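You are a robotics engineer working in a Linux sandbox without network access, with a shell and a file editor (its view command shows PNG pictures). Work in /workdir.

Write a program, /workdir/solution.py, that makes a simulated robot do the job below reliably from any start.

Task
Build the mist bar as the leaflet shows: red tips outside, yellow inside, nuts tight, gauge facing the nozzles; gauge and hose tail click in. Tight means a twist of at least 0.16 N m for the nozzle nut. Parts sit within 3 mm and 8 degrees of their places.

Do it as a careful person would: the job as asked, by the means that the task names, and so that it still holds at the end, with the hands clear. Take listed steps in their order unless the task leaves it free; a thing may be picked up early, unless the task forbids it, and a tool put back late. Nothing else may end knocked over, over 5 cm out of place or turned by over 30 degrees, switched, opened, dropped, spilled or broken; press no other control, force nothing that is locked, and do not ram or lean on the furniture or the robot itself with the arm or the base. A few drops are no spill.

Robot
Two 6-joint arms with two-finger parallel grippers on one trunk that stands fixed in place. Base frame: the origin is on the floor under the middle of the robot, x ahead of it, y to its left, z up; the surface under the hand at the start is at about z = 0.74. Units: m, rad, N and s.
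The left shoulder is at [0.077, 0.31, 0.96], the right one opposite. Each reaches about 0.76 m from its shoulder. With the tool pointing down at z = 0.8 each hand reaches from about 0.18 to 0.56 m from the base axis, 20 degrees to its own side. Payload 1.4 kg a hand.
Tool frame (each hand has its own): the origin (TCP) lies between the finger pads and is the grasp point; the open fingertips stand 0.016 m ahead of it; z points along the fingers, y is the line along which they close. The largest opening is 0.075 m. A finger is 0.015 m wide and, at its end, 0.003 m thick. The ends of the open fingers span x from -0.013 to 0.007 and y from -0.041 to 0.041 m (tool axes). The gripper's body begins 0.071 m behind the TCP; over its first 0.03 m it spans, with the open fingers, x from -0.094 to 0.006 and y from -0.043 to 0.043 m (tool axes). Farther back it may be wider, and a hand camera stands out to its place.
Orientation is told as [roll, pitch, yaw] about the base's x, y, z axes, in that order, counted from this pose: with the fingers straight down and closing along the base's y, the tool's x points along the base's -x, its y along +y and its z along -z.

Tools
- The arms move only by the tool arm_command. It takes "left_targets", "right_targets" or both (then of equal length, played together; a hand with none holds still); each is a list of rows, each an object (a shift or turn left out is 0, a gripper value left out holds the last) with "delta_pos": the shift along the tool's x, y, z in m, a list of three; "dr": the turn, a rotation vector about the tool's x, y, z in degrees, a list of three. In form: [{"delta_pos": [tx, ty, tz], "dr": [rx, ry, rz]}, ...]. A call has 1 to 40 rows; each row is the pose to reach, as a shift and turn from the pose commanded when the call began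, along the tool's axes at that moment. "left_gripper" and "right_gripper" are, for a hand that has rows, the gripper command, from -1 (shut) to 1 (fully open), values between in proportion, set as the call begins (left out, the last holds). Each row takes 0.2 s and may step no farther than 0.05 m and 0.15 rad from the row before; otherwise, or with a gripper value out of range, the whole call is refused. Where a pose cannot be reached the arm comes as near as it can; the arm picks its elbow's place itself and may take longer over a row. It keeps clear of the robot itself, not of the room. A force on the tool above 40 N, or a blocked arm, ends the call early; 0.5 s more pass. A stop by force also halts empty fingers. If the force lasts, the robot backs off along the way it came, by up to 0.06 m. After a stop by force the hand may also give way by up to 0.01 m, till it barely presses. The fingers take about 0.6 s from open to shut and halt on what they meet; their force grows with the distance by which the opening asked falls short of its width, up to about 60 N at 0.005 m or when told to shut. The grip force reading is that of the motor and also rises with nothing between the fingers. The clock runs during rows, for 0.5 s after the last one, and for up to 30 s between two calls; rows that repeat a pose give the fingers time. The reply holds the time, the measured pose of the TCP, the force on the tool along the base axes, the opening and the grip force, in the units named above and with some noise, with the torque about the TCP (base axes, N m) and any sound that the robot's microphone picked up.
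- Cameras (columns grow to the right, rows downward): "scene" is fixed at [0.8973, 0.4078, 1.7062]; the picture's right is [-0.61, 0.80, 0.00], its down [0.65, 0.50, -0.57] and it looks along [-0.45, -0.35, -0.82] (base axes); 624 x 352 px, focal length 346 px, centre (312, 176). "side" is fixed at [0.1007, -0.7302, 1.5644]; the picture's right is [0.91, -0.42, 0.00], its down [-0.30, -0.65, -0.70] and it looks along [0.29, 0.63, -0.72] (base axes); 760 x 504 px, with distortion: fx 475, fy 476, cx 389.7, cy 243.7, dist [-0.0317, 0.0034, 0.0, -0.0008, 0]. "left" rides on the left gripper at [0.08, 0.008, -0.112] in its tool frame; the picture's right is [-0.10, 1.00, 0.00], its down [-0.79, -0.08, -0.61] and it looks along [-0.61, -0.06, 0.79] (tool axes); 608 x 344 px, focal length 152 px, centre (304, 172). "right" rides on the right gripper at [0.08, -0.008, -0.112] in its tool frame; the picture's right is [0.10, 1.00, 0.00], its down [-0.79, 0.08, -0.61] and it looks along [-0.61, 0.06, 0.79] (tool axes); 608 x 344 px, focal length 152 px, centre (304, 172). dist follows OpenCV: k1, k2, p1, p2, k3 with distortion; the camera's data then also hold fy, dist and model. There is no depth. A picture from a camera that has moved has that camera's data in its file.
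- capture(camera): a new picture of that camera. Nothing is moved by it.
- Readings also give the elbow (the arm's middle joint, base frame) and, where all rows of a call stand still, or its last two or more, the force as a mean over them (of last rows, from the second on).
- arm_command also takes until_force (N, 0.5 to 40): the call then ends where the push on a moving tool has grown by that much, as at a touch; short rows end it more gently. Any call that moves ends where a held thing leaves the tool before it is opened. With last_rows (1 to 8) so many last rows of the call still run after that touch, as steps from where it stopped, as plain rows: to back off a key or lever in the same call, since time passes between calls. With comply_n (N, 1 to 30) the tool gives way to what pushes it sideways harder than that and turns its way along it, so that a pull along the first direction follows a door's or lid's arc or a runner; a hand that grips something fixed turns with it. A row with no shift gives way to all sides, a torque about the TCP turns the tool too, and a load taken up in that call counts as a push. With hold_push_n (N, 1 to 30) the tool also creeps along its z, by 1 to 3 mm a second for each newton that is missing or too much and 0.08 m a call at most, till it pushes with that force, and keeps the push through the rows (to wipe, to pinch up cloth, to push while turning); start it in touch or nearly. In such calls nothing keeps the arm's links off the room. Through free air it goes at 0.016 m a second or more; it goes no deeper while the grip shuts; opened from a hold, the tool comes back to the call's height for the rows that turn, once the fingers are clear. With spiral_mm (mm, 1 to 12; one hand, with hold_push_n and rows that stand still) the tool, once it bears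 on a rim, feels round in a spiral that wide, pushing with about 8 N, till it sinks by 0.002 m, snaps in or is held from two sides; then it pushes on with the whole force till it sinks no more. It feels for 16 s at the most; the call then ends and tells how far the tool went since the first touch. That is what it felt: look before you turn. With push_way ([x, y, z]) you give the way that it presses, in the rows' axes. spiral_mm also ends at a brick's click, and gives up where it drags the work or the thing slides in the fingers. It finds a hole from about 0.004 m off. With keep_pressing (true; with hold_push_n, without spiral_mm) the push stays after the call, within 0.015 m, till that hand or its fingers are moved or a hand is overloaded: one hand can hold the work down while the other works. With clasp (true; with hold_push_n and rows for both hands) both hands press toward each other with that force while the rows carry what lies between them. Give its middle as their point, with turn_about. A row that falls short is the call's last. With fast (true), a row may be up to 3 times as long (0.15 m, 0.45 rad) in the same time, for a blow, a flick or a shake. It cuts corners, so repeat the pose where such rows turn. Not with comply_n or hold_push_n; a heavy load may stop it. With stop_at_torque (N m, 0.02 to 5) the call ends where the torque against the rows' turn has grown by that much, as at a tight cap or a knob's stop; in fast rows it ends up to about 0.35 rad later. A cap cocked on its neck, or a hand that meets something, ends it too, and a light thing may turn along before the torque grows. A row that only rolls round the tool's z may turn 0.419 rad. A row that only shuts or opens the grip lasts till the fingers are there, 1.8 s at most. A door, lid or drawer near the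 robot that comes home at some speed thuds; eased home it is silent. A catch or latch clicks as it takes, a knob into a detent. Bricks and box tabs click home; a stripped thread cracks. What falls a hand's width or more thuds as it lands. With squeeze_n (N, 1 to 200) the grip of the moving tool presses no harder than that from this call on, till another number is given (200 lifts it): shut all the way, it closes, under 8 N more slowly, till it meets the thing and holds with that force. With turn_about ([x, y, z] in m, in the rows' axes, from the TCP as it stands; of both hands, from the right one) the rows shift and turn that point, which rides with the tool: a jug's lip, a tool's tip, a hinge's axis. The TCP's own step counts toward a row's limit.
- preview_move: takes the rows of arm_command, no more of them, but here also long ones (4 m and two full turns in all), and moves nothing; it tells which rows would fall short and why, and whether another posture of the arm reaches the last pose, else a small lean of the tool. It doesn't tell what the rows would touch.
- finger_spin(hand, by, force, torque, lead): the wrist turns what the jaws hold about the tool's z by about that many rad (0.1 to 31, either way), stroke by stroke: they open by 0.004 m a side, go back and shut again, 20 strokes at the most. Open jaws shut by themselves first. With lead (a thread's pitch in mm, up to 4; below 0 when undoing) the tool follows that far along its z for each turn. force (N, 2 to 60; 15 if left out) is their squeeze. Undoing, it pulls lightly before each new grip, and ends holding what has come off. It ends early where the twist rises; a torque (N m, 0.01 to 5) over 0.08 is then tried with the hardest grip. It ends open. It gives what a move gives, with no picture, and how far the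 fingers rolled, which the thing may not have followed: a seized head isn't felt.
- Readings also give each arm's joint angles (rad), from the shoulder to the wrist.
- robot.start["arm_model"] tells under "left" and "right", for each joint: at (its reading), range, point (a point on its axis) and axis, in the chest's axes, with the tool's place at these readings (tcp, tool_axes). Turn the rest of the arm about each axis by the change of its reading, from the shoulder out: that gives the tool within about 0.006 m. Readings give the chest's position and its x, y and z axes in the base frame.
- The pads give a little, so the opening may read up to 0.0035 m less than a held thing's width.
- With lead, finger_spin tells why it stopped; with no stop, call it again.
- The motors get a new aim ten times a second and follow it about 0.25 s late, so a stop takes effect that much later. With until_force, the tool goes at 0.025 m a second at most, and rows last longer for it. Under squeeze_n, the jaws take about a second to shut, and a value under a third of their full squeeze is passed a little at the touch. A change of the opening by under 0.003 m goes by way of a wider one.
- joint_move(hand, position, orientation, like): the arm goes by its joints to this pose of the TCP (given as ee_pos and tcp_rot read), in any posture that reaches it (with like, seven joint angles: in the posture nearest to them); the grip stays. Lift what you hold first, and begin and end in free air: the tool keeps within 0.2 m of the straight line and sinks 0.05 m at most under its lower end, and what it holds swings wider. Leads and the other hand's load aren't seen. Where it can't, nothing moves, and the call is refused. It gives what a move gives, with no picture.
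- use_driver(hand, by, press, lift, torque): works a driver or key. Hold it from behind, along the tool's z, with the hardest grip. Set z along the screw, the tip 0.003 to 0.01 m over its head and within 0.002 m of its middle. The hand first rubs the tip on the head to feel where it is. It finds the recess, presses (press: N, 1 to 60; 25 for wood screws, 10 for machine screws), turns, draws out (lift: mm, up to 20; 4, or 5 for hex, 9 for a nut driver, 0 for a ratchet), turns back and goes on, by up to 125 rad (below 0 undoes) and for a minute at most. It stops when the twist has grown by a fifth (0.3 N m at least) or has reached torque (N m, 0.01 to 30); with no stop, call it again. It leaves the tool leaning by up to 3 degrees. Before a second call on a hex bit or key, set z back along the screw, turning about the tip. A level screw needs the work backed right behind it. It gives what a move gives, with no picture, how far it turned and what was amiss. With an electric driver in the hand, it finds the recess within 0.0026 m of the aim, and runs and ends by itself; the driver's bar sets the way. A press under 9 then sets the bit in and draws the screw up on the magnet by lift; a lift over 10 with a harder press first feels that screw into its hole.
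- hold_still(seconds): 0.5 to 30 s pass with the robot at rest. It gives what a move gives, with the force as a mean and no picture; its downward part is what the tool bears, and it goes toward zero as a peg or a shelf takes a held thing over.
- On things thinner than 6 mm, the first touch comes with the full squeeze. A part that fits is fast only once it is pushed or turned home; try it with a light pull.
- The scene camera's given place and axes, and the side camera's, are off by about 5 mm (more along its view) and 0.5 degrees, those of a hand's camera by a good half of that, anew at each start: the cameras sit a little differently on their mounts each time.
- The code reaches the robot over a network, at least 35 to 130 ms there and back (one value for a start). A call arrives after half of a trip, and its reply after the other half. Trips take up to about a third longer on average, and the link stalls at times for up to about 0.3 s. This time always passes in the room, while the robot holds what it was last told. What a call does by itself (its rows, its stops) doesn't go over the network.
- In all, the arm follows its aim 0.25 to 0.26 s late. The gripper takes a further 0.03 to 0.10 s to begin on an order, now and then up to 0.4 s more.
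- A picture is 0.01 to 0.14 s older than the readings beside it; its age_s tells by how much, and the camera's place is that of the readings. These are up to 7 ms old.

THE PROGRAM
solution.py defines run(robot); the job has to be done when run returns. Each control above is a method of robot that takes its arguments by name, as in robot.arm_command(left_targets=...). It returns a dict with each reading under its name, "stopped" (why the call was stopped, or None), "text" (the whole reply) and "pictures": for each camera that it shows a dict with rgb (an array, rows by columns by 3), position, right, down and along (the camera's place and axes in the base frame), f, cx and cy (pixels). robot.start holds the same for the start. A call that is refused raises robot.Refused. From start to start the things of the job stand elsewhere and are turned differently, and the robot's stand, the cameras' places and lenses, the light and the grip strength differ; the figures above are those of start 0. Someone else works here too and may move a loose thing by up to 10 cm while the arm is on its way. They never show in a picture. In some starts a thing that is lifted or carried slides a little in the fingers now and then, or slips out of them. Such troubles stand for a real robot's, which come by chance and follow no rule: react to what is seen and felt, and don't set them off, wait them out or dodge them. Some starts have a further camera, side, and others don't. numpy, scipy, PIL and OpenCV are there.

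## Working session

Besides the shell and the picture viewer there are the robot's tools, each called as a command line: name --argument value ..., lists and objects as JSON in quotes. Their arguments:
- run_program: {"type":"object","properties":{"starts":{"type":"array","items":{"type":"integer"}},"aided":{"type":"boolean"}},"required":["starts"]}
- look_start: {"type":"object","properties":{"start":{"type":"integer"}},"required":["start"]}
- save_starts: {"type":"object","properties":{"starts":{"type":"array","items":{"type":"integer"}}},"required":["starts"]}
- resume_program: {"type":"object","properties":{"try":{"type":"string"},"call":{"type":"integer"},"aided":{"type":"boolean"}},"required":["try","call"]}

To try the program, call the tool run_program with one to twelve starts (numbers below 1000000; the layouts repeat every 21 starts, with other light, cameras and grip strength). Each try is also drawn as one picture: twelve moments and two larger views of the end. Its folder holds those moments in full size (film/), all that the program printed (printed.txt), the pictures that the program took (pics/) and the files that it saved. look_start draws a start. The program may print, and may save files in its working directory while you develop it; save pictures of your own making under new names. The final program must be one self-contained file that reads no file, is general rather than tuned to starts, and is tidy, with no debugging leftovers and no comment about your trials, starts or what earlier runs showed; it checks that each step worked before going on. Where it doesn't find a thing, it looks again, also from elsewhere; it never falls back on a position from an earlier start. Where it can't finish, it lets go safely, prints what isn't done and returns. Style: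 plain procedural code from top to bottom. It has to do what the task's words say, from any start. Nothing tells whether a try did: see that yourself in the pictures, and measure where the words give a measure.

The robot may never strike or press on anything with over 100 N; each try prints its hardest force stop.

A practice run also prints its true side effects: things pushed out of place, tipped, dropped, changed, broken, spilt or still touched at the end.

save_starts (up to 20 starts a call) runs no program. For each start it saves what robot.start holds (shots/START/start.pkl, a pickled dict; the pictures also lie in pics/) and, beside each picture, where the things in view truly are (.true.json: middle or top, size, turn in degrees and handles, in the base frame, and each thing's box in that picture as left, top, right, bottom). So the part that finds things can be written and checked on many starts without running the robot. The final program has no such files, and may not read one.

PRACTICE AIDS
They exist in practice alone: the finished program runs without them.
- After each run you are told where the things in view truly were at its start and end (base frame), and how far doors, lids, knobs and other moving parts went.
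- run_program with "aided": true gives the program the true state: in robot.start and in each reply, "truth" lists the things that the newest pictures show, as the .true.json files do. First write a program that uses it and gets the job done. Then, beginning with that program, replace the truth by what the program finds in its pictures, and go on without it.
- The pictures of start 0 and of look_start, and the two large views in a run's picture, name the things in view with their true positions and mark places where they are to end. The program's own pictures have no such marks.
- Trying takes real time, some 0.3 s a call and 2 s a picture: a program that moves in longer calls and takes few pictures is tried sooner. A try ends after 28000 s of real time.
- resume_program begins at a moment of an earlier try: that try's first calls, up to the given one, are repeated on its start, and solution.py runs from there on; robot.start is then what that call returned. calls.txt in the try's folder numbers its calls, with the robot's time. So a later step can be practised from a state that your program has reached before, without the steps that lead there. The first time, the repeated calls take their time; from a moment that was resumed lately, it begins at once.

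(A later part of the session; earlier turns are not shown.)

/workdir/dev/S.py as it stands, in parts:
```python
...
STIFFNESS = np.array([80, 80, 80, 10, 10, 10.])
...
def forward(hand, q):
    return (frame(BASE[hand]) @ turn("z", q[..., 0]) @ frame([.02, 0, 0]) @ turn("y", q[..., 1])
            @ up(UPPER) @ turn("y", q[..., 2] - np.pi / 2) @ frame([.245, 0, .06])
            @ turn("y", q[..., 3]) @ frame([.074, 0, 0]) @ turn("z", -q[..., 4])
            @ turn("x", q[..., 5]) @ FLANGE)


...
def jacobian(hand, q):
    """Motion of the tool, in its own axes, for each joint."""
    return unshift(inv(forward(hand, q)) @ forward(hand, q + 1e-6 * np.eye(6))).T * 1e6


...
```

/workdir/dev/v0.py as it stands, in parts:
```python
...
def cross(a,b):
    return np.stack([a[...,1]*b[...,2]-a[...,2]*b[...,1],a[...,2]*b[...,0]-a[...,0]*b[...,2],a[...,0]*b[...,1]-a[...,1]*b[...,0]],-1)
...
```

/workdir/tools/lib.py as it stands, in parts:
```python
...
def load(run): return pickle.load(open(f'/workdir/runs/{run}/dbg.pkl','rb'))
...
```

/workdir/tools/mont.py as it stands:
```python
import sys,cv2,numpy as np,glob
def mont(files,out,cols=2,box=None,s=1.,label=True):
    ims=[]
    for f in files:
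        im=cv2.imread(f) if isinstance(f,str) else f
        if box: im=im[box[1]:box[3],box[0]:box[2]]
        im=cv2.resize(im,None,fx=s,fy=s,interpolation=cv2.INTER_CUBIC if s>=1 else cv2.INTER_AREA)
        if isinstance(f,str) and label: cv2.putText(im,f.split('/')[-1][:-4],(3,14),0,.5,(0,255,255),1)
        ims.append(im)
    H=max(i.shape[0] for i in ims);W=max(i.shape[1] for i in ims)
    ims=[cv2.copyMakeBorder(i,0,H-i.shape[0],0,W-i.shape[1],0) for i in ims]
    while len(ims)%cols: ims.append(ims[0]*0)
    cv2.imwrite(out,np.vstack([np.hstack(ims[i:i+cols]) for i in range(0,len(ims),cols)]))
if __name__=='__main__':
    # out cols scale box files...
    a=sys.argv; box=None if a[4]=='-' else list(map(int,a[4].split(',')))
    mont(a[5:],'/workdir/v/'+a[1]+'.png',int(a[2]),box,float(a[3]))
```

run_program --starts '[2,3,4,5,6,7,8,9,11,15,16,20]' --aided true

```text
start 2: the simulator could not run this start; take another

start 3: the simulator could not run this start; take another

start 4: the simulator could not run this start; take another

start 5: the program ran to its end; ended at 2301 s after 1222 calls; force stops 0; side effects: mistbar gauge is still touched; picture: runs/018_start5/film.png
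truly, at the start (base frame, m): mist bar manifold middle [0.582, 0.082, 0.775], turned -94.0 degrees; nozzle strainer middle [0.488, 0.464, 0.763], turned -176.0 degrees; red spray tip middle [0.379, 0.434, 0.757], turned 102.0 degrees; nozzle strainer middle [0.448, 0.184, 0.755], turned 79.0 degrees; yellow spray tip middle [0.514, 0.361, 0.757], turned 95.0 degrees; nozzle strainer middle [0.443, 0.22, 0.755], turned -177.0 degrees; yellow spray tip middle [0.544, 0.445, 0.757], turned -144.0 degrees; nozzle strainer middle [0.621, 0.277, 0.763], turned -147.0 degrees; red spray tip middle [0.406, 0.574, 0.749], turned -13.0 degrees; nozzle nut middle [0.578, -0.108, 0.759], turned -23.0 degrees; nozzle nut middle [0.482, -0.298, 0.759], turned -79.0 degrees; nozzle nut middle [0.425, 0.134, 0.751], turned 33.0 degrees; nozzle nut middle [0.539, -0.329, 0.759], turned -175.0 degrees; pressure gauge middle [0.381, 0.2, 0.779], turned -144.0 degrees; hose tail middle [0.318, -0.134, 0.752], turned -84.0 degrees; white fittings board middle [0.514, -0.224, 0.749], turned -85.0 degrees
truly, at the end (base frame, m): mist bar manifold middle [0.577, 0.083, 0.775], turned -98.0 degrees; nozzle strainer middle [0.568, 0.172, 0.804], turned 145.0 degrees; red spray tip middle [0.544, 0.0, 0.824], turned 47.0 degrees; nozzle strainer middle [0.544, 0.0, 0.804], turned 51.0 degrees; yellow spray tip middle [0.553, 0.057, 0.824], turned 44.0 degrees; nozzle strainer middle [0.553, 0.057, 0.804], turned 167.0 degrees; yellow spray tip middle [0.56, 0.115, 0.824], turned 169.0 degrees; nozzle strainer middle [0.56, 0.115, 0.804], turned -170.0 degrees; red spray tip middle [0.568, 0.172, 0.824], turned -72.0 degrees; nozzle nut middle [0.56, 0.115, 0.814], turned 13.0 degrees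; nozzle nut middle [0.552, 0.058, 0.814], turned -59.0 degrees; nozzle nut middle [0.568, 0.173, 0.814], turned 47.0 degrees; nozzle nut middle [0.544, 0.0, 0.814], turned -179.0 degrees; pressure gauge middle [0.627, 0.136, 0.842], turned -98.0 degrees; hose tail middle [0.615, 0.02, 0.814], turned 72.0 degrees; mist bar leaflet middle [0.824, 0.11, 0.873], turned -79.0 degrees
TIMEOUT
fitted 13
sim 2301 s, real 2857 s, cpu 197 s, 262 views, 958 calls

start 6: the simulator could not run this start; take another

start 7: the simulator could not run this start; take another

start 8: the program ran to its end; ended at 1436 s after 657 calls; force stops 0; side effects: mistbar tip0 on the floor; picture: runs/018_start8/film.png
truly, at the start (base frame, m): mist bar manifold middle [0.495, 0.048, 0.775], turned -138.0 degrees; nozzle strainer middle [0.788, 0.465, 0.755], turned -109.0 degrees; red spray tip middle [0.773, 0.237, 0.757], turned 114.0 degrees; nozzle strainer middle [0.511, 0.227, 0.755], turned -99.0 degrees; yellow spray tip middle [0.748, 0.132, 0.757], turned -118.0 degrees; nozzle strainer middle [0.761, 0.402, 0.763], turned 78.0 degrees; yellow spray tip middle [0.581, 0.183, 0.749], turned 71.0 degrees; nozzle strainer middle [0.546, -0.068, 0.755], turned 106.0 degrees; red spray tip middle [0.723, 0.372, 0.757], turned -50.0 degrees; nozzle nut middle [0.503, -0.112, 0.751], turned 170.0 degrees; nozzle nut middle [0.229, -0.16, 0.759], turned 54.0 degrees; nozzle nut middle [0.348, 0.138, 0.751], turned 22.0 degrees; nozzle nut middle [0.364, -0.087, 0.759], turned 47.0 degrees; pressure gauge middle [0.795, 0.178, 0.787], turned 120.0 degrees; hose tail middle [0.451, 0.168, 0.768], turned -90.0 degrees; white fittings board middle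 [0.286, -0.165, 0.749], turned -133.0 degrees
truly, at the end (base frame, m): mist bar manifold middle [0.495, 0.048, 0.775], turned -138.0 degrees; nozzle strainer middle [0.459, 0.043, 0.804], turned -65.0 degrees; nozzle strainer middle [0.502, 0.082, 0.804], turned -165.0 degrees; yellow spray tip middle [0.748, 0.132, 0.757], turned -118.0 degrees; nozzle strainer middle [0.761, 0.402, 0.763], turned 78.0 degrees; yellow spray tip middle [0.581, 0.183, 0.749], turned 71.0 degrees; nozzle strainer middle [0.416, 0.005, 0.804], turned 103.0 degrees; red spray tip middle [0.284, -0.037, 0.756], turned 143.0 degrees; nozzle nut middle [0.503, -0.112, 0.751], turned 170.0 degrees; nozzle nut middle [0.229, -0.16, 0.759], turned 54.0 degrees; nozzle nut middle [0.347, 0.139, 0.751], turned 20.0 degrees; nozzle nut middle [0.364, -0.087, 0.759], turned 47.0 degrees; pressure gauge middle [0.795, 0.178, 0.787], turned 120.0 degrees; hose tail middle [0.451, 0.168, 0.768], turned -90.0 degrees; white parts board middle [0.708, 0.274, 0.75], turned -136.0 degrees; white fittings board middle [0.286, -0.165, 0.749], turned -133.0 degrees
TIMEOUT
fitted 4
sim 1436 s, real 2034 s, cpu 403 s, 207 views, 447 calls

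start 9: the program ran to its end; ended at 1901 s after 782 calls; force stops 0; side effects: none; picture: runs/018_start9/film.png
truly, at the start (base frame, m): mist bar manifold middle [0.395, -0.21, 0.775], turned 87.0 degrees; nozzle strainer middle [0.291, 0.258, 0.755], turned -126.0 degrees; red spray tip middle [0.552, 0.063, 0.749], turned -75.0 degrees; nozzle strainer middle [0.461, 0.218, 0.747], turned 1.0 degrees; yellow spray tip middle [0.568, -0.094, 0.749], turned 146.0 degrees; nozzle strainer middle [0.504, 0.031, 0.763], turned 57.0 degrees; yellow spray tip middle [0.54, -0.184, 0.749], turned -87.0 degrees; nozzle strainer middle [0.283, -0.152, 0.755], turned 46.0 degrees; red spray tip middle [0.444, 0.163, 0.757], turned 148.0 degrees; nozzle nut middle [0.504, -0.27, 0.751], turned 25.0 degrees; nozzle nut middle [0.268, -0.243, 0.751], turned -160.0 degrees; nozzle nut middle [0.387, -0.393, 0.759], turned 164.0 degrees; nozzle nut middle [0.3, -0.628, 0.759], turned -39.0 degrees; pressure gauge middle [0.388, 0.28, 0.779], turned -76.0 degrees; hose tail middle [0.411, -0.587, 0.776], turned -174.0 degrees; white fittings board middle [0.399, -0.522, 0.749], turned -72.0 degrees
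truly, at the end (base frame, m): mist bar manifold middle [0.395, -0.209, 0.775], turned 87.0 degrees; nozzle strainer middle [0.421, -0.124, 0.804], turned 180.0 degrees; red spray tip middle [0.411, -0.297, 0.824], turned -116.0 degrees; nozzle strainer middle [0.417, -0.182, 0.804], turned -177.0 degrees; yellow spray tip middle [0.417, -0.181, 0.824], turned 135.0 degrees; yellow spray tip middle [0.414, -0.239, 0.824], turned -91.0 degrees; nozzle strainer middle [0.411, -0.297, 0.804], turned 29.0 degrees; red spray tip middle [0.421, -0.123, 0.824], turned 115.0 degrees; nozzle nut middle [0.418, -0.181, 0.814], turned 60.0 degrees; nozzle nut middle [0.421, -0.124, 0.816], turned 41.0 degrees; nozzle nut middle [0.415, -0.239, 0.814], turned -179.0 degrees; nozzle nut middle [0.412, -0.297, 0.814], turned 7.0 degrees; pressure gauge middle [0.388, 0.28, 0.779], turned -76.0 degrees; hose tail middle [0.411, -0.587, 0.776], turned -174.0 degrees; white parts board middle [0.385, 0.069, 0.75], turned -91.0 degrees; mist bar leaflet middle [0.729, -0.232, 0.873], turned -81.0 degrees
TIMEOUT
fitted 11
sim 1901 s, real 2282 s, cpu 206 s, 222 views, 556 calls

start 11: the simulator could not run this start; take another

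start 15: the program ran to its end; ended at 2136 s after 1065 calls; force stops 0; side effects: none; picture: runs/018_start15/film.png
truly, at the start (base frame, m): mist bar manifold middle [0.581, 0.016, 0.775], turned -88.0 degrees; nozzle strainer middle [0.594, 0.37, 0.763], turned -104.0 degrees; red spray tip middle [0.413, 0.319, 0.757], turned -157.0 degrees; nozzle strainer middle [0.418, 0.454, 0.755], turned -61.0 degrees; yellow spray tip middle [0.587, 0.286, 0.757], turned 8.0 degrees; nozzle strainer middle [0.424, 0.403, 0.763], turned 162.0 degrees; yellow spray tip middle [0.548, 0.316, 0.757], turned 139.0 degrees; nozzle strainer middle [0.696, 0.013, 0.755], turned -155.0 degrees; red spray tip middle [0.437, -0.01, 0.749], turned 43.0 degrees; nozzle nut middle [0.467, -0.074, 0.751], turned -125.0 degrees; nozzle nut middle [0.389, -0.393, 0.751], turned 54.0 degrees; nozzle nut middle [0.501, -0.459, 0.751], turned -130.0 degrees; nozzle nut middle [0.438, -0.171, 0.759], turned -129.0 degrees; pressure gauge middle [0.641, 0.347, 0.787], turned -121.0 degrees; hose tail middle [0.598, -0.19, 0.776], turned -120.0 degrees; white fittings board middle [0.557, -0.295, 0.749], turned -90.0 degrees
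truly, at the end (base frame, m): mist bar manifold middle [0.579, 0.015, 0.775], turned -87.0 degrees; nozzle strainer middle [0.559, -0.015, 0.804], turned -115.0 degrees; red spray tip middle [0.554, 0.101, 0.824], turned -177.0 degrees; nozzle strainer middle [0.554, 0.101, 0.803], turned -96.0 degrees; yellow spray tip middle [0.559, -0.014, 0.824], turned -15.0 degrees; nozzle strainer middle [0.557, 0.043, 0.804], turned 122.0 degrees; yellow spray tip middle [0.557, 0.043, 0.824], turned 104.0 degrees; nozzle strainer middle [0.562, -0.073, 0.804], turned 172.0 degrees; red spray tip middle [0.562, -0.072, 0.824], turned 34.0 degrees; nozzle nut middle [0.554, 0.101, 0.814], turned 163.0 degrees; nozzle nut middle [0.559, -0.015, 0.814], turned 79.0 degrees; nozzle nut middle [0.562, -0.073, 0.814], turned -120.0 degrees; nozzle nut middle [0.557, 0.043, 0.814], turned -104.0 degrees; pressure gauge middle [0.623, 0.075, 0.826], turned -87.0 degrees; hose tail middle [0.629, -0.041, 0.814], turned -110.0 degrees; white parts board middle [0.539, 0.284, 0.75], turned -89.0 degrees
fitted 14
sim 2136 s, real 2698 s, cpu 201 s, 240 views, 823 calls

start 16: the program ran to its end; ended at 935 s after 435 calls; force stops 1, the hardest at 40 N; side effects: none; picture: runs/018_start16/film.png
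truly, at the start (base frame, m): mist bar manifold middle [0.519, -0.106, 0.775], turned 89.0 degrees; nozzle strainer middle [0.694, 0.221, 0.755], turned 18.0 degrees; red spray tip middle [0.399, 0.17, 0.757], turned 103.0 degrees; nozzle strainer middle [0.611, 0.245, 0.763], turned 138.0 degrees; yellow spray tip middle [0.757, 0.126, 0.749], turned 23.0 degrees; nozzle strainer middle [0.35, -0.119, 0.755], turned 175.0 degrees; yellow spray tip middle [0.337, 0.198, 0.749], turned -76.0 degrees; nozzle strainer middle [0.744, 0.18, 0.755], turned -74.0 degrees; red spray tip middle [0.534, 0.111, 0.757], turned 30.0 degrees; nozzle nut middle [0.539, -0.313, 0.759], turned 92.0 degrees; nozzle nut middle [0.418, -0.244, 0.755], turned -176.0 degrees; nozzle nut middle [0.414, -0.548, 0.751], turned 137.0 degrees; nozzle nut middle [0.49, -0.303, 0.759], turned -165.0 degrees; pressure gauge middle [0.599, 0.065, 0.787], turned 128.0 degrees; hose tail middle [0.34, -0.322, 0.768], turned 147.0 degrees; white fittings board middle [0.522, -0.387, 0.749], turned -91.0 degrees
truly, at the end (base frame, m): mist bar manifold middle [0.519, -0.106, 0.775], turned 89.0 degrees; nozzle strainer middle [0.54, -0.077, 0.804], turned -5.0 degrees; red spray tip middle [0.541, -0.02, 0.824], turned 87.0 degrees; nozzle strainer middle [0.541, -0.019, 0.804], turned 107.0 degrees; yellow spray tip middle [0.775, 0.126, 0.748], turned 115.0 degrees; nozzle strainer middle [0.538, -0.193, 0.804], turned 159.0 degrees; yellow spray tip middle [0.538, -0.136, 0.824], turned -116.0 degrees; nozzle strainer middle [0.539, -0.135, 0.804], turned -90.0 degrees; red spray tip middle [0.538, -0.192, 0.824], turned -1.0 degrees; nozzle nut middle [0.539, -0.313, 0.759], turned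 92.0 degrees; nozzle nut middle [0.418, -0.244, 0.755], turned -176.0 degrees; nozzle nut middle [0.414, -0.548, 0.751], turned 137.0 degrees; nozzle nut middle [0.49, -0.303, 0.759], turned -165.0 degrees; pressure gauge middle [0.599, 0.065, 0.787], turned 128.0 degrees; hose tail middle [0.34, -0.322, 0.768], turned 147.0 degrees; white fittings board middle [0.522, -0.387, 0.749], turned -91.0 degrees
Not done: yellow tip, nut, nut, nut, nut, hose tail, gauge
fitted 7
sim 935 s, real 1449 s, cpu 181 s, 139 views, 293 calls

start 20: the simulator could not run this start; take another
```

```bash
cd /workdir; ls -la runs/018_*; du -sh runs; df -h . | tail -1
```

```text
runs/018_start11:
total 104
drwxr-xr-x  4 agent agent  4096 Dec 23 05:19 .
drwxr-xr-x 55 agent agent  4096 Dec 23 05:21 ..
drwxr-xr-x  2 agent agent  4096 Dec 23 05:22 .link
-rw-r--r--  1 agent agent  2384 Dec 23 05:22 out.txt
drwxr-xr-x  2 agent agent  4096 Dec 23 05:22 pics
-rw-r--r--  1 agent agent     0 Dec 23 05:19 printed.txt
-rw-r--r--  1 agent agent 85436 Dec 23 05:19 solution.py

runs/018_start15:
total 88988
drwxr-xr-x  4 agent agent     4096 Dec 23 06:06 .
drwxr-xr-x 55 agent agent     4096 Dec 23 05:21 ..
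-rw-r--r--  1 agent agent    25031 Jan  1  1970 calls.txt
-rw-r--r--  1 agent agent 89514756 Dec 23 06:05 dbg.pkl
drwxr-xr-x  2 agent agent     4096 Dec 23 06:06 film
-rw-r--r--  1 agent agent  1391230 Jan  1  1970 film.png
-rw-r--r--  1 agent agent    55553 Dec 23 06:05 out.txt
drwxr-xr-x  2 agent agent    20480 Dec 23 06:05 pics
-rw-r--r--  1 agent agent       67 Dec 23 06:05 printed.txt
-rw-r--r--  1 agent agent    85436 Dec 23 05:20 solution.py

runs/018_start16:
total 56264
drwxr-xr-x  4 agent agent     4096 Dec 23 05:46 .
drwxr-xr-x 55 agent agent     4096 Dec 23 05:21 ..
-rw-r--r--  1 agent agent     9729 Jan  1  1970 calls.txt
-rw-r--r--  1 agent agent 56100485 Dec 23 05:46 dbg.pkl
drwxr-xr-x  2 agent agent     4096 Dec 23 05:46 film
-rw-r--r--  1 agent agent  1356729 Jan  1  1970 film.png
-rw-r--r--  1 agent agent    23271 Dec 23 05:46 out.txt
drwxr-xr-x  2 agent agent    12288 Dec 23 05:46 pics
-rw-r--r--  1 agent agent      124 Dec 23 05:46 printed.txt
-rw-r--r--  1 agent agent    85436 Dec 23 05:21 solution.py

runs/018_start2:
total 104
drwxr-xr-x  4 agent agent  4096 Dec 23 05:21 .
drwxr-xr-x 55 agent agent  4096 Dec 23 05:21 ..
drwxr-xr-x  2 agent agent  4096 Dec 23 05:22 .link
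-rw-r--r--  1 agent agent  1252 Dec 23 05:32 out.txt
drwxr-xr-x  2 agent agent  4096 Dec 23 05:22 pics
-rw-r--r--  1 agent agent     0 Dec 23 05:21 printed.txt
-rw-r--r--  1 agent agent 85436 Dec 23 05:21 solution.py

runs/018_start20:
total 104
drwxr-xr-x  4 agent agent  4096 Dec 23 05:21 .
drwxr-xr-x 55 agent agent  4096 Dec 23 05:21 ..
drwxr-xr-x  2 agent agent  4096 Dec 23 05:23 .link
-rw-r--r--  1 agent agent  1178 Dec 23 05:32 out.txt
drwxr-xr-x  2 agent agent  4096 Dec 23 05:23 pics
-rw-r--r--  1 agent agent     0 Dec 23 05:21 printed.txt
-rw-r--r--  1 agent agent 85436 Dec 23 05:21 solution.py

runs/018_start3:
total 104
drwxr-xr-x  4 agent agent  4096 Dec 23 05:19 .
drwxr-xr-x 55 agent agent  4096 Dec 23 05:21 ..
drwxr-xr-x  2 agent agent  4096 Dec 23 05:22 .link
-rw-r--r--  1 agent agent  2379 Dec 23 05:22 out.txt
drwxr-xr-x  2 agent agent  4096 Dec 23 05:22 pics
-rw-r--r--  1 agent agent     0 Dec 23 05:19 printed.txt
-rw-r--r--  1 agent agent 85436 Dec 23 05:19 solution.py

runs/018_start4:
total 104
drwxr-xr-x  4 agent agent  4096 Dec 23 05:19 .
drwxr-xr-x 55 agent agent  4096 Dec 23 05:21 ..
drwxr-xr-x  2 agent agent  4096 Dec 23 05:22 .link
-rw-r--r--  1 agent agent  2430 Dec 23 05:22 out.txt
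drwxr-xr-x  2 agent agent  4096 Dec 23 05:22 pics
-rw-r--r--  1 agent agent     0 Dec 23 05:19 printed.txt
-rw-r--r--  1 agent agent 85436 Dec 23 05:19 solution.py

runs/018_start5:
total 105484
drwxr-xr-x  4 agent agent      4096 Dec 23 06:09 .
drwxr-xr-x 55 agent agent      4096 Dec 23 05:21 ..
-rw-r--r--  1 agent agent     29084 Jan  1  1970 calls.txt
-rw-r--r--  1 agent agent 106461650 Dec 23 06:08 dbg.pkl
drwxr-xr-x  2 agent agent      4096 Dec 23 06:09 film
-rw-r--r--  1 agent agent   1322445 Jan  1  1970 film.png
-rw-r--r--  1 agent agent     62131 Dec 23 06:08 out.txt
drwxr-xr-x  2 agent agent     20480 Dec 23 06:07 pics
-rw-r--r--  1 agent agent        75 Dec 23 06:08 printed.txt
-rw-r--r--  1 agent agent     85436 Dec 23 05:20 solution.py

runs/018_start6:
total 104
drwxr-xr-x  4 agent agent  4096 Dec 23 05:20 .
drwxr-xr-x 55 agent agent  4096 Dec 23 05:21 ..
drwxr-xr-x  2 agent agent  4096 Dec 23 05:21 .link
-rw-r--r--  1 agent agent  1202 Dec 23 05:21 out.txt
drwxr-xr-x  2 agent agent  4096 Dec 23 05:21 pics
-rw-r--r--  1 agent agent     0 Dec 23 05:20 printed.txt
-rw-r--r--  1 agent agent 85436 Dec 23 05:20 solution.py

runs/018_start7:
total 104
drwxr-xr-x  4 agent agent  4096 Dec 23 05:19 .
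drwxr-xr-x 55 agent agent  4096 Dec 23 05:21 ..
drwxr-xr-x  2 agent agent  4096 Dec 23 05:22 .link
-rw-r--r--  1 agent agent  2432 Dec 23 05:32 out.txt
drwxr-xr-x  2 agent agent  4096 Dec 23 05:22 pics
-rw-r--r--  1 agent agent     0 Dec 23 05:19 printed.txt
-rw-r--r--  1 agent agent 85436 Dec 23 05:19 solution.py

runs/018_start8:
total 81996
drwxr-xr-x  4 agent agent     4096 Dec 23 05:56 .
drwxr-xr-x 55 agent agent     4096 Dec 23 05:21 ..
-rw-r--r--  1 agent agent    14952 Jan  1  1970 calls.txt
-rw-r--r--  1 agent agent 82478280 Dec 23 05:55 dbg.pkl
drwxr-xr-x  2 agent agent     4096 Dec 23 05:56 film
-rw-r--r--  1 agent agent  1300491 Jan  1  1970 film.png
-rw-r--r--  1 agent agent    33495 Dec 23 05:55 out.txt
drwxr-xr-x  2 agent agent    20480 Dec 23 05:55 pics
-rw-r--r--  1 agent agent       74 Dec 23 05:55 printed.txt
-rw-r--r--  1 agent agent    85436 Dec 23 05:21 solution.py

runs/018_start9:
total 83620
drwxr-xr-x  4 agent agent     4096 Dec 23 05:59 .
drwxr-xr-x 55 agent agent     4096 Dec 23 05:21 ..
-rw-r--r--  1 agent agent    18019 Jan  1  1970 calls.txt
-rw-r--r--  1 agent agent 84016749 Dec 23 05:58 dbg.pkl
drwxr-xr-x  2 agent agent     4096 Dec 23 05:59 film
-rw-r--r--  1 agent agent  1424822 Jan  1  1970 film.png
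-rw-r--r--  1 agent agent    36480 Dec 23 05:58 out.txt
drwxr-xr-x  2 agent agent    20480 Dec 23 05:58 pics
-rw-r--r--  1 agent agent       75 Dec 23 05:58 printed.txt
-rw-r--r--  1 agent agent    85436 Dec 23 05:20 solution.py
2.7G	runs
/dev/vda        252G  5.4G   76G   7% /
```

```bash
cd /workdir && for s in 5 15 9; do echo == $s; tools/g 018_start$s 0 3000 "STEP|NOT|GONE|LOST|SLID|REFUSED|!|TIGHT|VIA" | cut -c1-110 | awk '{printf "%s | ", $0}' | sed 's/ call [0-9]*//g; s/STEP //g'; echo; done
```

```text
== 5
 9 0 strainer |  189 0 strainer |  277 1 strainer |  333 2 strainer |  384 3 strainer |  459 4 red tip |  520 5 red tip |  579 6 yellow tip |  657 7 yellow tip |  724 8 nut |  912 9 nut | 1127 10 nut | 1333 11 nut | 1660 12 hose tail | 1743 ! left None {'heard': 'snap'} [-2.3, 0.6, 7.6] | 1752 13 gauge | 1752 route gauge left tilt 5 cost 0.2 7.8 slant 0.0 VIA [0.38 0.074 0.74] 0 | 1875 TIGHT way left 0.0014 -0.0006 | 1985 13 gauge | 2011 NOT TAKEN False | 2011 13 gauge | 2036 NOT TAKEN False | 2036 13 gauge | 2065 NOT TAKEN False | 2065 13 gauge | 2091 NOT TAKEN False | 2091 13 gauge | 2203 TIGHT way left 0.0012 -0.0008 | 2271 TIGHT way left 0.0008 -0.0012 | 
== 15
 8 0 strainer |  166 0 strainer |  248 1 strainer |  311 2 strainer |  367 3 strainer |  606 3 strainer |  658 4 red tip |  718 5 red tip |  784 6 yellow tip |  843 7 yellow tip |  899 8 nut | 1117 9 nut | 1336 10 nut | 1553 11 nut | 1755 12 hose tail | 1801 ! right None {'heard': 'snap'} [5.1, 2.4, 4.4] | 1812 13 gauge | 1844 NOT TAKEN False | 1844 13 gauge | 1876 NOT TAKEN False | 1876 13 gauge | 1908 TIGHT way left -0.0009 -0.0029 | 1911 TIGHT way left -0.0016 -0.0036 | 1914 TIGHT way left -0.0014 -0.0034 | 1918 TIGHT way left -0.0011 -0.0031 | 1940 13 gauge | 1966 NOT TAKEN False | 1966 13 gauge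 | 2055 NOT TAKEN False | 2055 13 gauge | 2113 ! right None {'heard': 'snap'} [-5.3, -5.1, 0.6] | 
== 9
 8 0 strainer |  180 0 strainer |  274 1 strainer |  333 2 strainer |  410 3 strainer |  482 4 red tip |  536 5 red tip |  602 6 yellow tip |  662 7 yellow tip |  710 8 nut |  904 9 nut | 1101 10 nut | 1301 11 nut | 1333 ! left None {'left hand out of reach, approached as far as the arm can': "row 11 (row 11: the arm would m | 1352 NOT TAKEN False | 1352 11 nut | 1611 11 nut | 1752 11 nut | 1894 11 nut | 
```

```bash
cd /workdir && free -m; nproc; ps aux --sort=-rss | head -8 | cut -c1-160; for s in 2 3 4 6 7 11 20; do tail -n 1 runs/018_start$s/out.txt; done; ls -la runs/018_start2/.link; ls -la --time-style=full-iso runs/018_start{2,3,4,6,7,11,20}/out.txt; ls -l --time-style=full-iso runs/018_start15/pics/*.png | awk '{print $7, $9}' | sed -n '1,45p' | cut -c1-8 | tr '\n' ' '
```

```text
               total        used        free      shared  buff/cache   available
Mem:            3984         364        3244          13         605        3620
Swap:              0           0           0
2
USER       PID %CPU %MEM    VSZ   RSS TTY      STAT START   TIME COMMAND
root         1  0.7  0.3  66128 13768 ?        S<Ll 01:53   2:02 /process_api --firecracker-init --addr 0.0.0.0:2024 --max-ws-buffer-size 32768 --block-local-co
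agent    13688  0.0  0.1   7112  4224 ?        R    06:09   0:00 ps aux --sort=-rss
agent      445  0.0  0.0   5988  3496 ?        Ss   01:53   0:00 bash /dev/fd/3
agent    13690  0.0  0.0   7696  3384 ?        S    06:09   0:00 cut -c1-160
agent    13689  0.0  0.0   7696  3276 ?        S    06:09   0:00 head -8
agent    13683  0.0  0.0   5988  3244 ?        S    06:09   0:00 bash /dev/fd/3
  69 furniture 1 2 13
 178 furniture 1 2 13
 171 furniture 1 2 13
  68 furniture 1 2 13
 176 furniture 1 2 13
 176 furniture 1 2 13
  71 furniture 1 2 13
total 340
drwxr-xr-x 2 agent agent 4096 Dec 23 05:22 .
drwxr-xr-x 4 agent agent 4096 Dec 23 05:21 ..
-rw-r--r-- 1 agent agent 5525 Jan  1  1970 answer0
-rw-r--r-- 1 agent agent 3867 Jan  1  1970 answer1
-rw-r--r-- 1 agent agent 2426 Jan  1  1970 answer10
-rw-r--r-- 1 agent agent 3993 Jan  1  1970 answer11
-rw-r--r-- 1 agent agent 2426 Jan  1  1970 answer12
-rw-r--r-- 1 agent agent 3999 Jan  1  1970 answer13
-rw-r--r-- 1 agent agent 2426 Jan  1  1970 answer14
-rw-r--r-- 1 agent agent 4007 Jan  1  1970 answer15
-rw-r--r-- 1 agent agent 2426 Jan  1  1970 answer16
-rw-r--r-- 1 agent agent 4003 Jan  1  1970 answer17
-rw-r--r-- 1 agent agent 2426 Jan  1  1970 answer18
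-rw-r--r-- 1 agent agent 4003 Jan  1  1970 answer19
-rw-r--r-- 1 agent agent 3994 Jan  1  1970 answer2
-rw-r--r-- 1 agent agent 2426 Jan  1  1970 answer20
-rw-r--r-- 1 agent agent 3991 Jan  1  1970 answer21
-rw-r--r-- 1 agent agent 3999 Jan  1  1970 answer22
-rw-r--r-- 1 agent agent 2428 Jan  1  1970 answer23
-rw-r--r-- 1 agent agent 4016 Jan  1  1970 answer24
-rw-r--r-- 1 agent agent 2433 Jan  1  1970 answer25
-rw-r--r-- 1 agent agent 4012 Jan  1  1970 answer26
-rw-r--r-- 1 agent agent 2433 Jan  1  1970 answer27
-rw-r--r-- 1 agent agent 4007 Jan  1  1970 answer28
-rw-r--r-- 1 agent agent 2428 Jan  1  1970 answer29
-rw-r--r-- 1 agent agent 3866 Jan  1  1970 answer3
-rw-r--r-- 1 agent agent 4007 Jan  1  1970 answer30
-rw-r--r-- 1 agent agent 2428 Jan  1  1970 answer31
-rw-r--r-- 1 agent agent 4012 Jan  1  1970 answer32
-rw-r--r-- 1 agent agent 2433 Jan  1  1970 answer33
-rw-r--r-- 1 agent agent 4020 Jan  1  1970 answer34
-rw-r--r-- 1 agent agent 2433 Jan  1  1970 answer35
-rw-r--r-- 1 agent agent 4014 Jan  1  1970 answer36
-rw-r--r-- 1 agent agent 2433 Jan  1  1970 answer37
-rw-r--r-- 1 agent agent 4003 Jan  1  1970 answer38
-rw-r--r-- 1 agent agent 2428 Jan  1  1970 answer39
-rw-r--r-- 1 agent agent 3985 Jan  1  1970 answer4
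-rw-r--r-- 1 agent agent 2426 Jan  1  1970 answer40
-rw-r--r-- 1 agent agent 3989 Jan  1  1970 answer5
-rw-r--r-- 1 agent agent 2426 Jan  1  1970 answer6
-rw-r--r-- 1 agent agent 3995 Jan  1  1970 answer7
-rw-r--r-- 1 agent agent 2426 Jan  1  1970 answer8
-rw-r--r-- 1 agent agent 4001 Jan  1  1970 answer9
-rw-r--r-- 1 agent agent  281 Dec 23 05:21 call1
-rw-r--r-- 1 agent agent   62 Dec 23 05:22 call10
-rw-r--r-- 1 agent agent 1909 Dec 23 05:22 call11
-rw-r--r-- 1 agent agent   62 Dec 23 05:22 call12
-rw-r--r-- 1 agent agent 2087 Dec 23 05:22 call13
-rw-r--r-- 1 agent agent   62 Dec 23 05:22 call14
-rw-r--r-- 1 agent agent 2084 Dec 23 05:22 call15
-rw-r--r-- 1 agent agent   62 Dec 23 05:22 call16
-rw-r--r-- 1 agent agent 2070 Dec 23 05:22 call17
-rw-r--r-- 1 agent agent   62 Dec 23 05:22 call18
-rw-r--r-- 1 agent agent 2254 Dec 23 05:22 call19
-rw-r--r-- 1 agent agent 2200 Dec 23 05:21 call2
-rw-r--r-- 1 agent agent   62 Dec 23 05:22 call20
-rw-r--r-- 1 agent agent 2141 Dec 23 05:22 call21
-rw-r--r-- 1 agent agent 1481 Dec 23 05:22 call22
-rw-r--r-- 1 agent agent   63 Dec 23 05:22 call23
-rw-r--r-- 1 agent agent 1939 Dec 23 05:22 call24
-rw-r--r-- 1 agent agent   63 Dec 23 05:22 call25
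-rw-r--r-- 1 agent agent 1941 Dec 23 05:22 call26
-rw-r--r-- 1 agent agent   63 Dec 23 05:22 call27
-rw-r--r-- 1 agent agent 1960 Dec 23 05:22 call28
-rw-r--r-- 1 agent agent   63 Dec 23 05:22 call29
-rw-r--r-- 1 agent agent  278 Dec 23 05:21 call3
-rw-r--r-- 1 agent agent 2084 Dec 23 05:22 call30
-rw-r--r-- 1 agent agent   63 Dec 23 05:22 call31
-rw-r--r-- 1 agent agent 2080 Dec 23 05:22 call32
-rw-r--r-- 1 agent agent   63 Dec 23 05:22 call33
-rw-r--r-- 1 agent agent 2078 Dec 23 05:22 call34
-rw-r--r-- 1 agent agent   63 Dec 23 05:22 call35
-rw-r--r-- 1 agent agent 2061 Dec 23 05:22 call36
-rw-r--r-- 1 agent agent   63 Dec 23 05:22 call37
-rw-r--r-- 1 agent agent 2141 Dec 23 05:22 call38
-rw-r--r-- 1 agent agent   63 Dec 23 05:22 call39
-rw-r--r-- 1 agent agent 2624 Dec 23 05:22 call4
-rw-r--r-- 1 agent agent   62 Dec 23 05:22 call40
-rw-r--r-- 1 agent agent 1453 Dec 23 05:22 call5
-rw-r--r-- 1 agent agent   62 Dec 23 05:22 call6
-rw-r--r-- 1 agent agent 1911 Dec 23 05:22 call7
-rw-r--r-- 1 agent agent   62 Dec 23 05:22 call8
-rw-r--r-- 1 agent agent 1913 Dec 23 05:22 call9
-rw-r--r-- 1 agent agent    5 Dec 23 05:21 pid
-rw-r--r-- 1 agent agent    0 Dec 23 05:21 up
-rw-r--r-- 1 agent agent 2384 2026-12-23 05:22:53.304366521 +0000 runs/018_start11/out.txt
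-rw-r--r-- 1 agent agent 1252 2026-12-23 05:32:51.384339662 +0000 runs/018_start2/out.txt
-rw-r--r-- 1 agent agent 1178 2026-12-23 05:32:51.720339647 +0000 runs/018_start20/out.txt
-rw-r--r-- 1 agent agent 2379 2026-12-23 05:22:52.792366544 +0000 runs/018_start3/out.txt
-rw-r--r-- 1 agent agent 2430 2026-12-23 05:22:53.348366519 +0000 runs/018_start4/out.txt
-rw-r--r-- 1 agent agent 1202 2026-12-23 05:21:51.508369296 +0000 runs/018_start6/out.txt
-rw-r--r-- 1 agent agent 2432 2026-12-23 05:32:27.300340743 +0000 runs/018_start7/out.txt
00:00:00 00:00:00 00:00:00 00:00:00 00:00:00 00:00:00 00:00:00 00:00:00 00:00:00 00:00:00 00:00:00 00:00:00 00:00:00 00:00:00 00:00:00 00:00:00 00:00:00 00:00:00 00:00:00 00:00:00 00:00:00 00:00:00 00:00:00 00:00:00 00:00:00 00:00:00 00:00:00 00:00:00 00:00:00 00:00:00 00:00:00 00:00:00 00:00:00 00:00:00 00:00:00 00:00:00 00:00:00 00:00:00 00:00:00 00:00:00 00:00:00 00:00:00 00:00:00 00:00:00 00:00:00 
```

```bash
cd /workdir && ls runs/018_start15/pics | head -12; tools/g 018_start15 1812 2140 "." " cal |dial|push|refine|twist" | head -90
```

```text
000_left.json
000_left.png
000_right.json
000_right.png
000_scene.json
000_scene.png
000_side.json
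000_side.png
008_left.json
008_left.png
010_left.json
010_left.png
1812 seated? 0.59 0.91 [-0.1 0.3 -0.1 7.9 0.7 0.1] TRUE [-0.5 0.1 -0.] tilt 0 yaw -110.0
1812 STEP 13 gauge call 913
1812 route gauge left tilt 70 cost 2.9 7.2 slant 0.0 
1827 locate gauge 1.46 0.61 0.85 1 err [2.2 1.4 1.8] tilt 0 yaw -121.0
1827 route gauge left tilt 40 cost 0.2 0.7 slant 0.0 
1831 take 0 [3.3 -1.2 -36.2] err [2.8 0.8 2.1] tilt 0 yaw -121.0
1835 take 1 [1. 0.3 -2.4] err [2.9 0.6 1.9] tilt 0 yaw -121.0
1839 nudge 3 [0.5 0.2 0.5] [0.4 1. -2.]
1840 gap 0.054 0.0 [0. -0.3 56.5]
1840 gap 0.054 0.0 [0. 0.1 56.]
1844 NOT TAKEN False
1844 STEP 13 gauge call 928
1844 route gauge left tilt 40 cost 1.6 2.1 slant 0.0 
1851 locate gauge 1.46 0.63 0.84 1 err [1.5 1.2 2.] tilt 0 yaw -121.0
1851 route gauge left tilt 40 cost 1.6 2.1 slant 0.0 
1857 take 0 [0.7 -1.6 -39.] err [2.1 0.4 2.] tilt 0 yaw -121.0
1861 take 1 [-0.4 0.5 -2.2] err [2.5 0.3 1.7] tilt 0 yaw -121.0
1871 nudge 8 [1. -0.5 1.1] [1.9 -7.1 -6.2]
1873 gap 0.054 0.1 [0. -1.1 55.9]
1873 gap 0.054 0.1 [-0. -1.1 55.8]
1876 NOT TAKEN False
1876 STEP 13 gauge call 947
1876 route gauge left tilt 62 cost 1.1 2.9 slant 0.0 
1883 locate gauge 1.43 0.60 0.84 1 err [1.1 1. 2.1] tilt 0 yaw -122.0
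1883 route gauge left tilt 62 cost 1.1 2.9 slant 0.0 
1888 take 0 [-0.3 -2.2 -40.7] err [2. 0.7 1.9] tilt 0 yaw -122.0
1892 take 1 [-0.2 -0.4 -0.5] err [2.5 0.7 2.] tilt 0 yaw -122.0
1897 nudge 3 [0.4 -0.1 0.8] [-2.7 -2. -0.6]
1899 gap 0.0499 2.0 [-0. -0.4 56.2]
1901 gap 0.049 48.3 [0. 0.4 56.4]
1902 held 0.59 0.57 0.83 [-0.5 0.3 0.2 4.9] [-0.3 0.2 1. 30.9] 0.049 err [2.3 2.3 2.9] tilt 2 yaw -122.0
1902 bring cost 0.4
1908 bring cost 0.1
1908 TIGHT way left -0.0009 -0.0029
1911 held 0.62 0.61 0.72 [-0.3 -0.2 -0.1 2.1] [-0.3 -0.1 0.3 0.3] 0.049 err [2.1 -0.9 0.4] tilt 4 yaw -87.0
1911 dip aim [0.1 -0. 17.] foot [-11.4 7.8 5.6] TRUE [-8.4 -10.9 5.5] tilt 4 yaw -87.0
1911 bring cost 0.1
1911 TIGHT way left -0.0016 -0.0036
1914 held 0.63 0.61 0.74 [-0.3 -0.1 -0. 1.6] [-0.2 -0.1 -0.2 13.9] 0.049 err [1.9 -0.2 1.1] tilt 4 yaw -87.0
1914 dip aim [0.1 -0. 17.] foot [-11.5 7.9 6.2] TRUE [-7.4 -10.9 5.5] tilt 4 yaw -87.0
1914 bring cost 0.1
1914 TIGHT way left -0.0014 -0.0034
1918 held 0.62 0.61 0.75 [-0.3 0.1 0.1 0.9] [-0.2 0.1 0.3 9.9] 0.049 err [2.1 0. 0.4] tilt 4 yaw -87.0
1918 dip aim [0.1 -0. 17.] foot [-11.4 8.1 6.6] TRUE [-7.4 -10.9 6.5] tilt 4 yaw -87.0
1918 bring cost 0.1
1918 TIGHT way left -0.0011 -0.0031
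1921 held 0.61 0.60 0.75 [-0.3 -0. 0.2 0.7] [-0.2 -0. 0.4 9.6] 0.049 err [2.2 -0.4 0.6] tilt 4 yaw -87.0
1921 dip aim [0.1 -0. 17.] foot [-11.3 7.9 6.5] TRUE [-7.4 -10.9 6.5] tilt 4 yaw -87.0
1923 bring cost 0.3
1929 held 0.59 0.59 0.88 [-0.5 0.2 0.3 6.4] [-0.2 0.3 1.4 48.4] 0.049 err [0.2 -0.4 -1.] tilt 1 yaw -134.0
1929 bring cost 0.1
1934 lower -3.0 -0.4
1935 lower -5.0 -0.5
1940 set down err [-2.5 3.8 -0.5] tilt 0 yaw -134.0
1940 STEP 13 gauge call 980
1940 route gauge left tilt 58 cost 0.9 2.5 slant 0.0 
1948 locate gauge 1.48 0.65 0.83 1 err [0. -0.6 -1.3] tilt 0 yaw -134.0
1948 route gauge left tilt 40 cost 1.7 2.2 slant 0.0 
1952 take 0 [-2.4 0.8 -43.8] err [0.8 -2.4 -1.7] tilt 0 yaw -134.0
1956 take 1 [-1. 2.2 -4.4] err [1.7 -3. -1.6] tilt 0 yaw -134.0
1962 nudge 4 [0.1 0.5 -0.1] [-0.5 -0.2 -1.5]
1963 gap 0.0529 0.1 [-0. 0.3 57.1]
1963 gap 0.0529 0.1 [-0. 0.9 57.9]
1966 NOT TAKEN False
1966 STEP 13 gauge call 995
1966 route gauge right tilt 54 cost 1.3 2.8 slant 0.0 
1986 locate gauge 1.41 0.54 0.87 1 err [-1.3 0.5 0.2] tilt 0 yaw -134.0
1986 route gauge left tilt 62 cost 1.1 2.9 slant 0.0 
2004 locate gauge 1.49 0.63 0.86 1 err [-0.9 -0.9 -0.6] tilt 0 yaw -134.0
2004 route gauge right tilt 54 cost 1.2 2.8 slant 0.0 
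2024 locate gauge 1.38 0.49 0.89 1 err [-1.3 0.3 0.2] tilt 0 yaw -134.0
2024 route gauge left tilt 62 cost 1.1 2.9 slant 0.0 
2037 take 0 [0.6 0.6 -42.6] err [-0.5 -0.6 -1.1] tilt 0 yaw -134.0
2041 take 1 [3.8 1.9 -0.8] err [1.4 -0.5 -1.2] tilt 0 yaw -134.0
2052 nudge 8 [1.5 -0.5 4.5] [5.1 -1.1 1.6]
2052 gap 0.075 0.0 [-0. -1.4 52.6]
2052 gap 0.075 0.0 [-0. -1.4 52.6]
2055 NOT TAKEN False
2055 STEP 13 gauge call 1025
2055 route gauge right tilt 54 cost 1.7 3.3 slant 0.0 
2074 locate gauge 1.40 0.54 0.86 1 err [-1.1 0. -0.] tilt 0 yaw -134.0
2074 route gauge right tilt 54 cost 2.0 3.6 slant 0.0 
2079 take 0 [-0.4 -5.2 -36.4] err [-1. -3.4 -0.3] tilt 0 yaw -134.0
2083 take 1 [0.7 -0.3 -0.3] err [-0.3 -3.1 -0.6] tilt 0 yaw -134.0
2088 nudge 4 [-0.8 -0.7 -1.1] [-0.3 -2.8 -1.6]
2090 gap 0.0495 7.7 [0. 0.1 58.1]
2092 gap 0.0488 50.1 [-0. 0.2 59.6]
2093 held 0.58 0.61 0.85 [-2. -0.5 0.6 5.7] [-1.8 -0.4 2.1 38.6] 0.0488 err [0.6 -2.9 1.1] tilt 3 yaw -134.0
2093 bring cost 0.5
2099 held 0.54 0.53 0.80 [-1.6 -0.2 -0.3 5.9] [-1.5 -0.1 -0.1 30.1] 0.0488 err [3. -0.3 0.9] tilt 2 yaw -87.0
```

```bash
cd /workdir && cat > tools/r1.py <<'E'
from lib import *
for run,t0,t1 in (('018_start15',1755,1935),('018_start15',2070,2115),('018_start5',1760,1900)):
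    D=load(run)
    for f in D['follows']:
        if t0<f['clock']<t1 and f['learn'] and len(f['path'])>3:
            h=f['hand'];T=forward(h,f['q']);wr=np.r_[T[2,:3],np.cross([0,0,.011],T[2,:3])]
            print('%5.0f'%f['clock'],h[0],((f['path'][-1]-f['q'])*1e3).round(0),'lead',(f['lead']*1e3).round(0),'perN',(jacobian(h,f['q']).T@wr/STIFFNESS*1e3).round(0))
E
python tools/r1.py | sed 's/  */ /g'
```

```text
 1755 r [-1. -3. 2. -1. -2. 5.] lead [-4. 18. 2. -5. -9. -6.] perN [-0. -7. -4. -8. -9. 0.]
 1760 r [ 1. -6. 5. -3. 3. 3.] lead [ -4. 17. 2. -5. -10. -5.] perN [-0. -7. -4. -6. -7. 0.]
 1765 r [-1. 0. -4. 5. 0. -2.] lead [-4. 16. 4. -6. -9. -4.] perN [ -0. -7. -4. -13. 1. 0.]
 1770 r [-0. -4. 6. -3. -2. -1.] lead [-4. 16. 3. -5. -9. -4.] perN [ 0. -7. -4. -12. -0. 0.]
 1774 r [ 2. 2. -3. 4. 0. -1.] lead [-4. 15. 4. -5. -9. 3.] perN [ 0. -7. -4. -12. -1. 0.]
 1790 r [ -2. -3. -10. 2. -2. -1.] lead [-4. 15. 4. -4. -9. -5.] perN [ -0. -8. -5. -12. -0. 0.]
 1812 r [-1. -7. -4. 3. -1. 1.] lead [ -4. -10. 1. -4. -10. -5.] perN [ -0. -7. -4. -9. -10. 0.]
 1818 r [ 1. -7. 8. -2. 1. -1.] lead [ -4. 14. -0. -3. -10. -5.] perN [ 0. -3. -3. 1. -1. 0.]
 1823 l [ 1. -6. 10. -7. 3. 2.] lead [ -6. 24. -13. 5. -10. -8.] perN [ -0. -7. -5. -14. 4. 0.]
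 1827 l [-1. -7. 9. -6. -3. -1.] lead [ -6. 22. -11. 3. -9. -7.] perN [ -0. -7. -5. -19. 1. 0.]
 1831 l [-1. -1. -6. -7. -2. -1.] lead [ -6. 20. -9. 1. -10. -7.] perN [ 0. -7. -4. -9. 5. -0.]
 1835 l [ 1. 4. -5. 4. -1. -1.] lead [ -7. 20. -10. -1. -10. -8.] perN [ 0. -7. -4. -10. 5. 0.]
 1847 l [ 1. -1. -0. 1. 3. 2.] lead [ -7. 21. -12. -0. -11. -8.] perN [ -0. -7. -4. -10. 3. 0.]
 1851 l [-0. -4. 9. -9. -1. 0.] lead [ -6. 21. -12. 0. -10. -7.] perN [ 0. -7. -5. -19. -2. 0.]
 1857 l [ 0. 2. -7. 8. 1. 2.] lead [ -6. 20. -9. -2. -10. -7.] perN [-0. -7. -4. -9. 5. -0.]
 1861 l [ 2. -2. 9. -5. 4. 3.] lead [ -6. 21. -12. 0. -10. -6.] perN [ 0. -7. -4. -10. 5. 0.]
 1879 l [ -2. 6. -12. 7. -1. -3.] lead [-6. 20. -9. -1. -9. -5.] perN [ -0. -7. -4. -10. 3. 0.]
 1883 l [-0. -3. 8. -4. -1. -4.] lead [ -6. 22. -12. 1. -9. -6.] perN [ 0. -7. -5. -19. -2. 0.]
 1888 l [-2. 0. 3. 0. 1. 0.] lead [-6. 21. -9. -1. -9. -8.] perN [ 0. -7. -5. -15. 6. -0.]
 1892 l [ 1. -3. 7. -7. 0. 0.] lead [-7. 21. -8. -1. -9. -8.] perN [ -0. -7. -4. -15. 6. 0.]
 1908 l [ -1. -13. -3. -41. 12. -10.] lead [-7. 20. -6. -3. -9. -8.] perN [ -0. -7. -5. -17. -4. 0.]
 1911 l [ -2. -10. -4. -41. 7. -9.] lead [ -7. 18. -7. -5. -6. -10.] perN [ -0. -7. -5. -17. -4. 0.]
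 1914 l [ -2. -5. -16. -28. 2. -5.] lead [ -8. 15. -8. -8. -4. -12.] perN [ 0. -7. -5. -17. -4. 0.]
 1918 l [ -1. -6. -7. -44. 3. -1.] lead [ -8. 14. -11. -10. -4. -14.] perN [ 0. -7. -5. -17. -4. 0.]
 1921 l [ -2. -7. -4. -46. 2. -5.] lead [ -9. 12. -13. -12. -3. -14.] perN [ -0. -7. -5. -17. -4. 0.]
 1929 l [ 6. -8. 5. -6. -1. 14.] lead [ -9. 10. -14. -15. -2. -16.] perN [ 0. -6. -4. -20. 1. -0.]
 1932 l [ 6. -0. 6. -16. 3. 7.] lead [ -7. 8. -13. -17. -2. -13.] perN [ 0. -6. -4. -20. 1. -0.]
 2074 r [-1. 7. -6. 7. 0. -3.] lead [ -4. 10. 3. -3. -10. -3.] perN [ 0. -6. -4. -9. 8. 1.]
 2079 r [ -0. 2. -11. 12. -1. 6.] lead [-4. 13. 2. -1. -9. -4.] perN [ 0. -6. -3. 3. 11. 0.]
 2083 r [ 2. 4. -4. 4. 4. 1.] lead [ -4. 13. -1. 1. -11. 3.] perN [ 0. -6. -3. 1. 11. 0.]
 2099 r [-2. -6. -7. 9. 6. 1.] lead [ -4. 14. -2. 2. -10. -2.] perN [ 0. -8. -5. -16. 4. 1.]
 1763 l [-2. -8. 2. 2. -4. -1.] lead [-4. 17. 1. -8. -9. -7.] perN [-0. -4. -3. -5. 10. -0.]
 1768 l [-3. -4. 4. -6. -3. -7.] lead [ -5. 14. 2. -7. -11. -8.] perN [ 0. -4. -4. -16. 0. -0.]
 1772 l [-2. -0. -2. 3. 0. 0.] lead [ -6. 13. 3. -9. -11. -10.] perN [ 0. -4. -3. -8. 5. -0.]
 1776 l [-0. -4. 4. -4. 3. 4.] lead [ -7. 13. 2. -8. -11. -10.] perN [ 0. -4. -3. -8. 4. -0.]
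 1797 l [ 2. 10. -6. -7. 3. -1.] lead [ -7. -9. 4. -9. -11. -8.] perN [ 0. -7. -4. -10. -0. -0.]
 1877 l [ -1. -11. 2. -3. 1. -1.] lead [ -6. 12. 2. -11. -10. -9.] perN [ 0. -7. -4. -10. -0. -0.]
```

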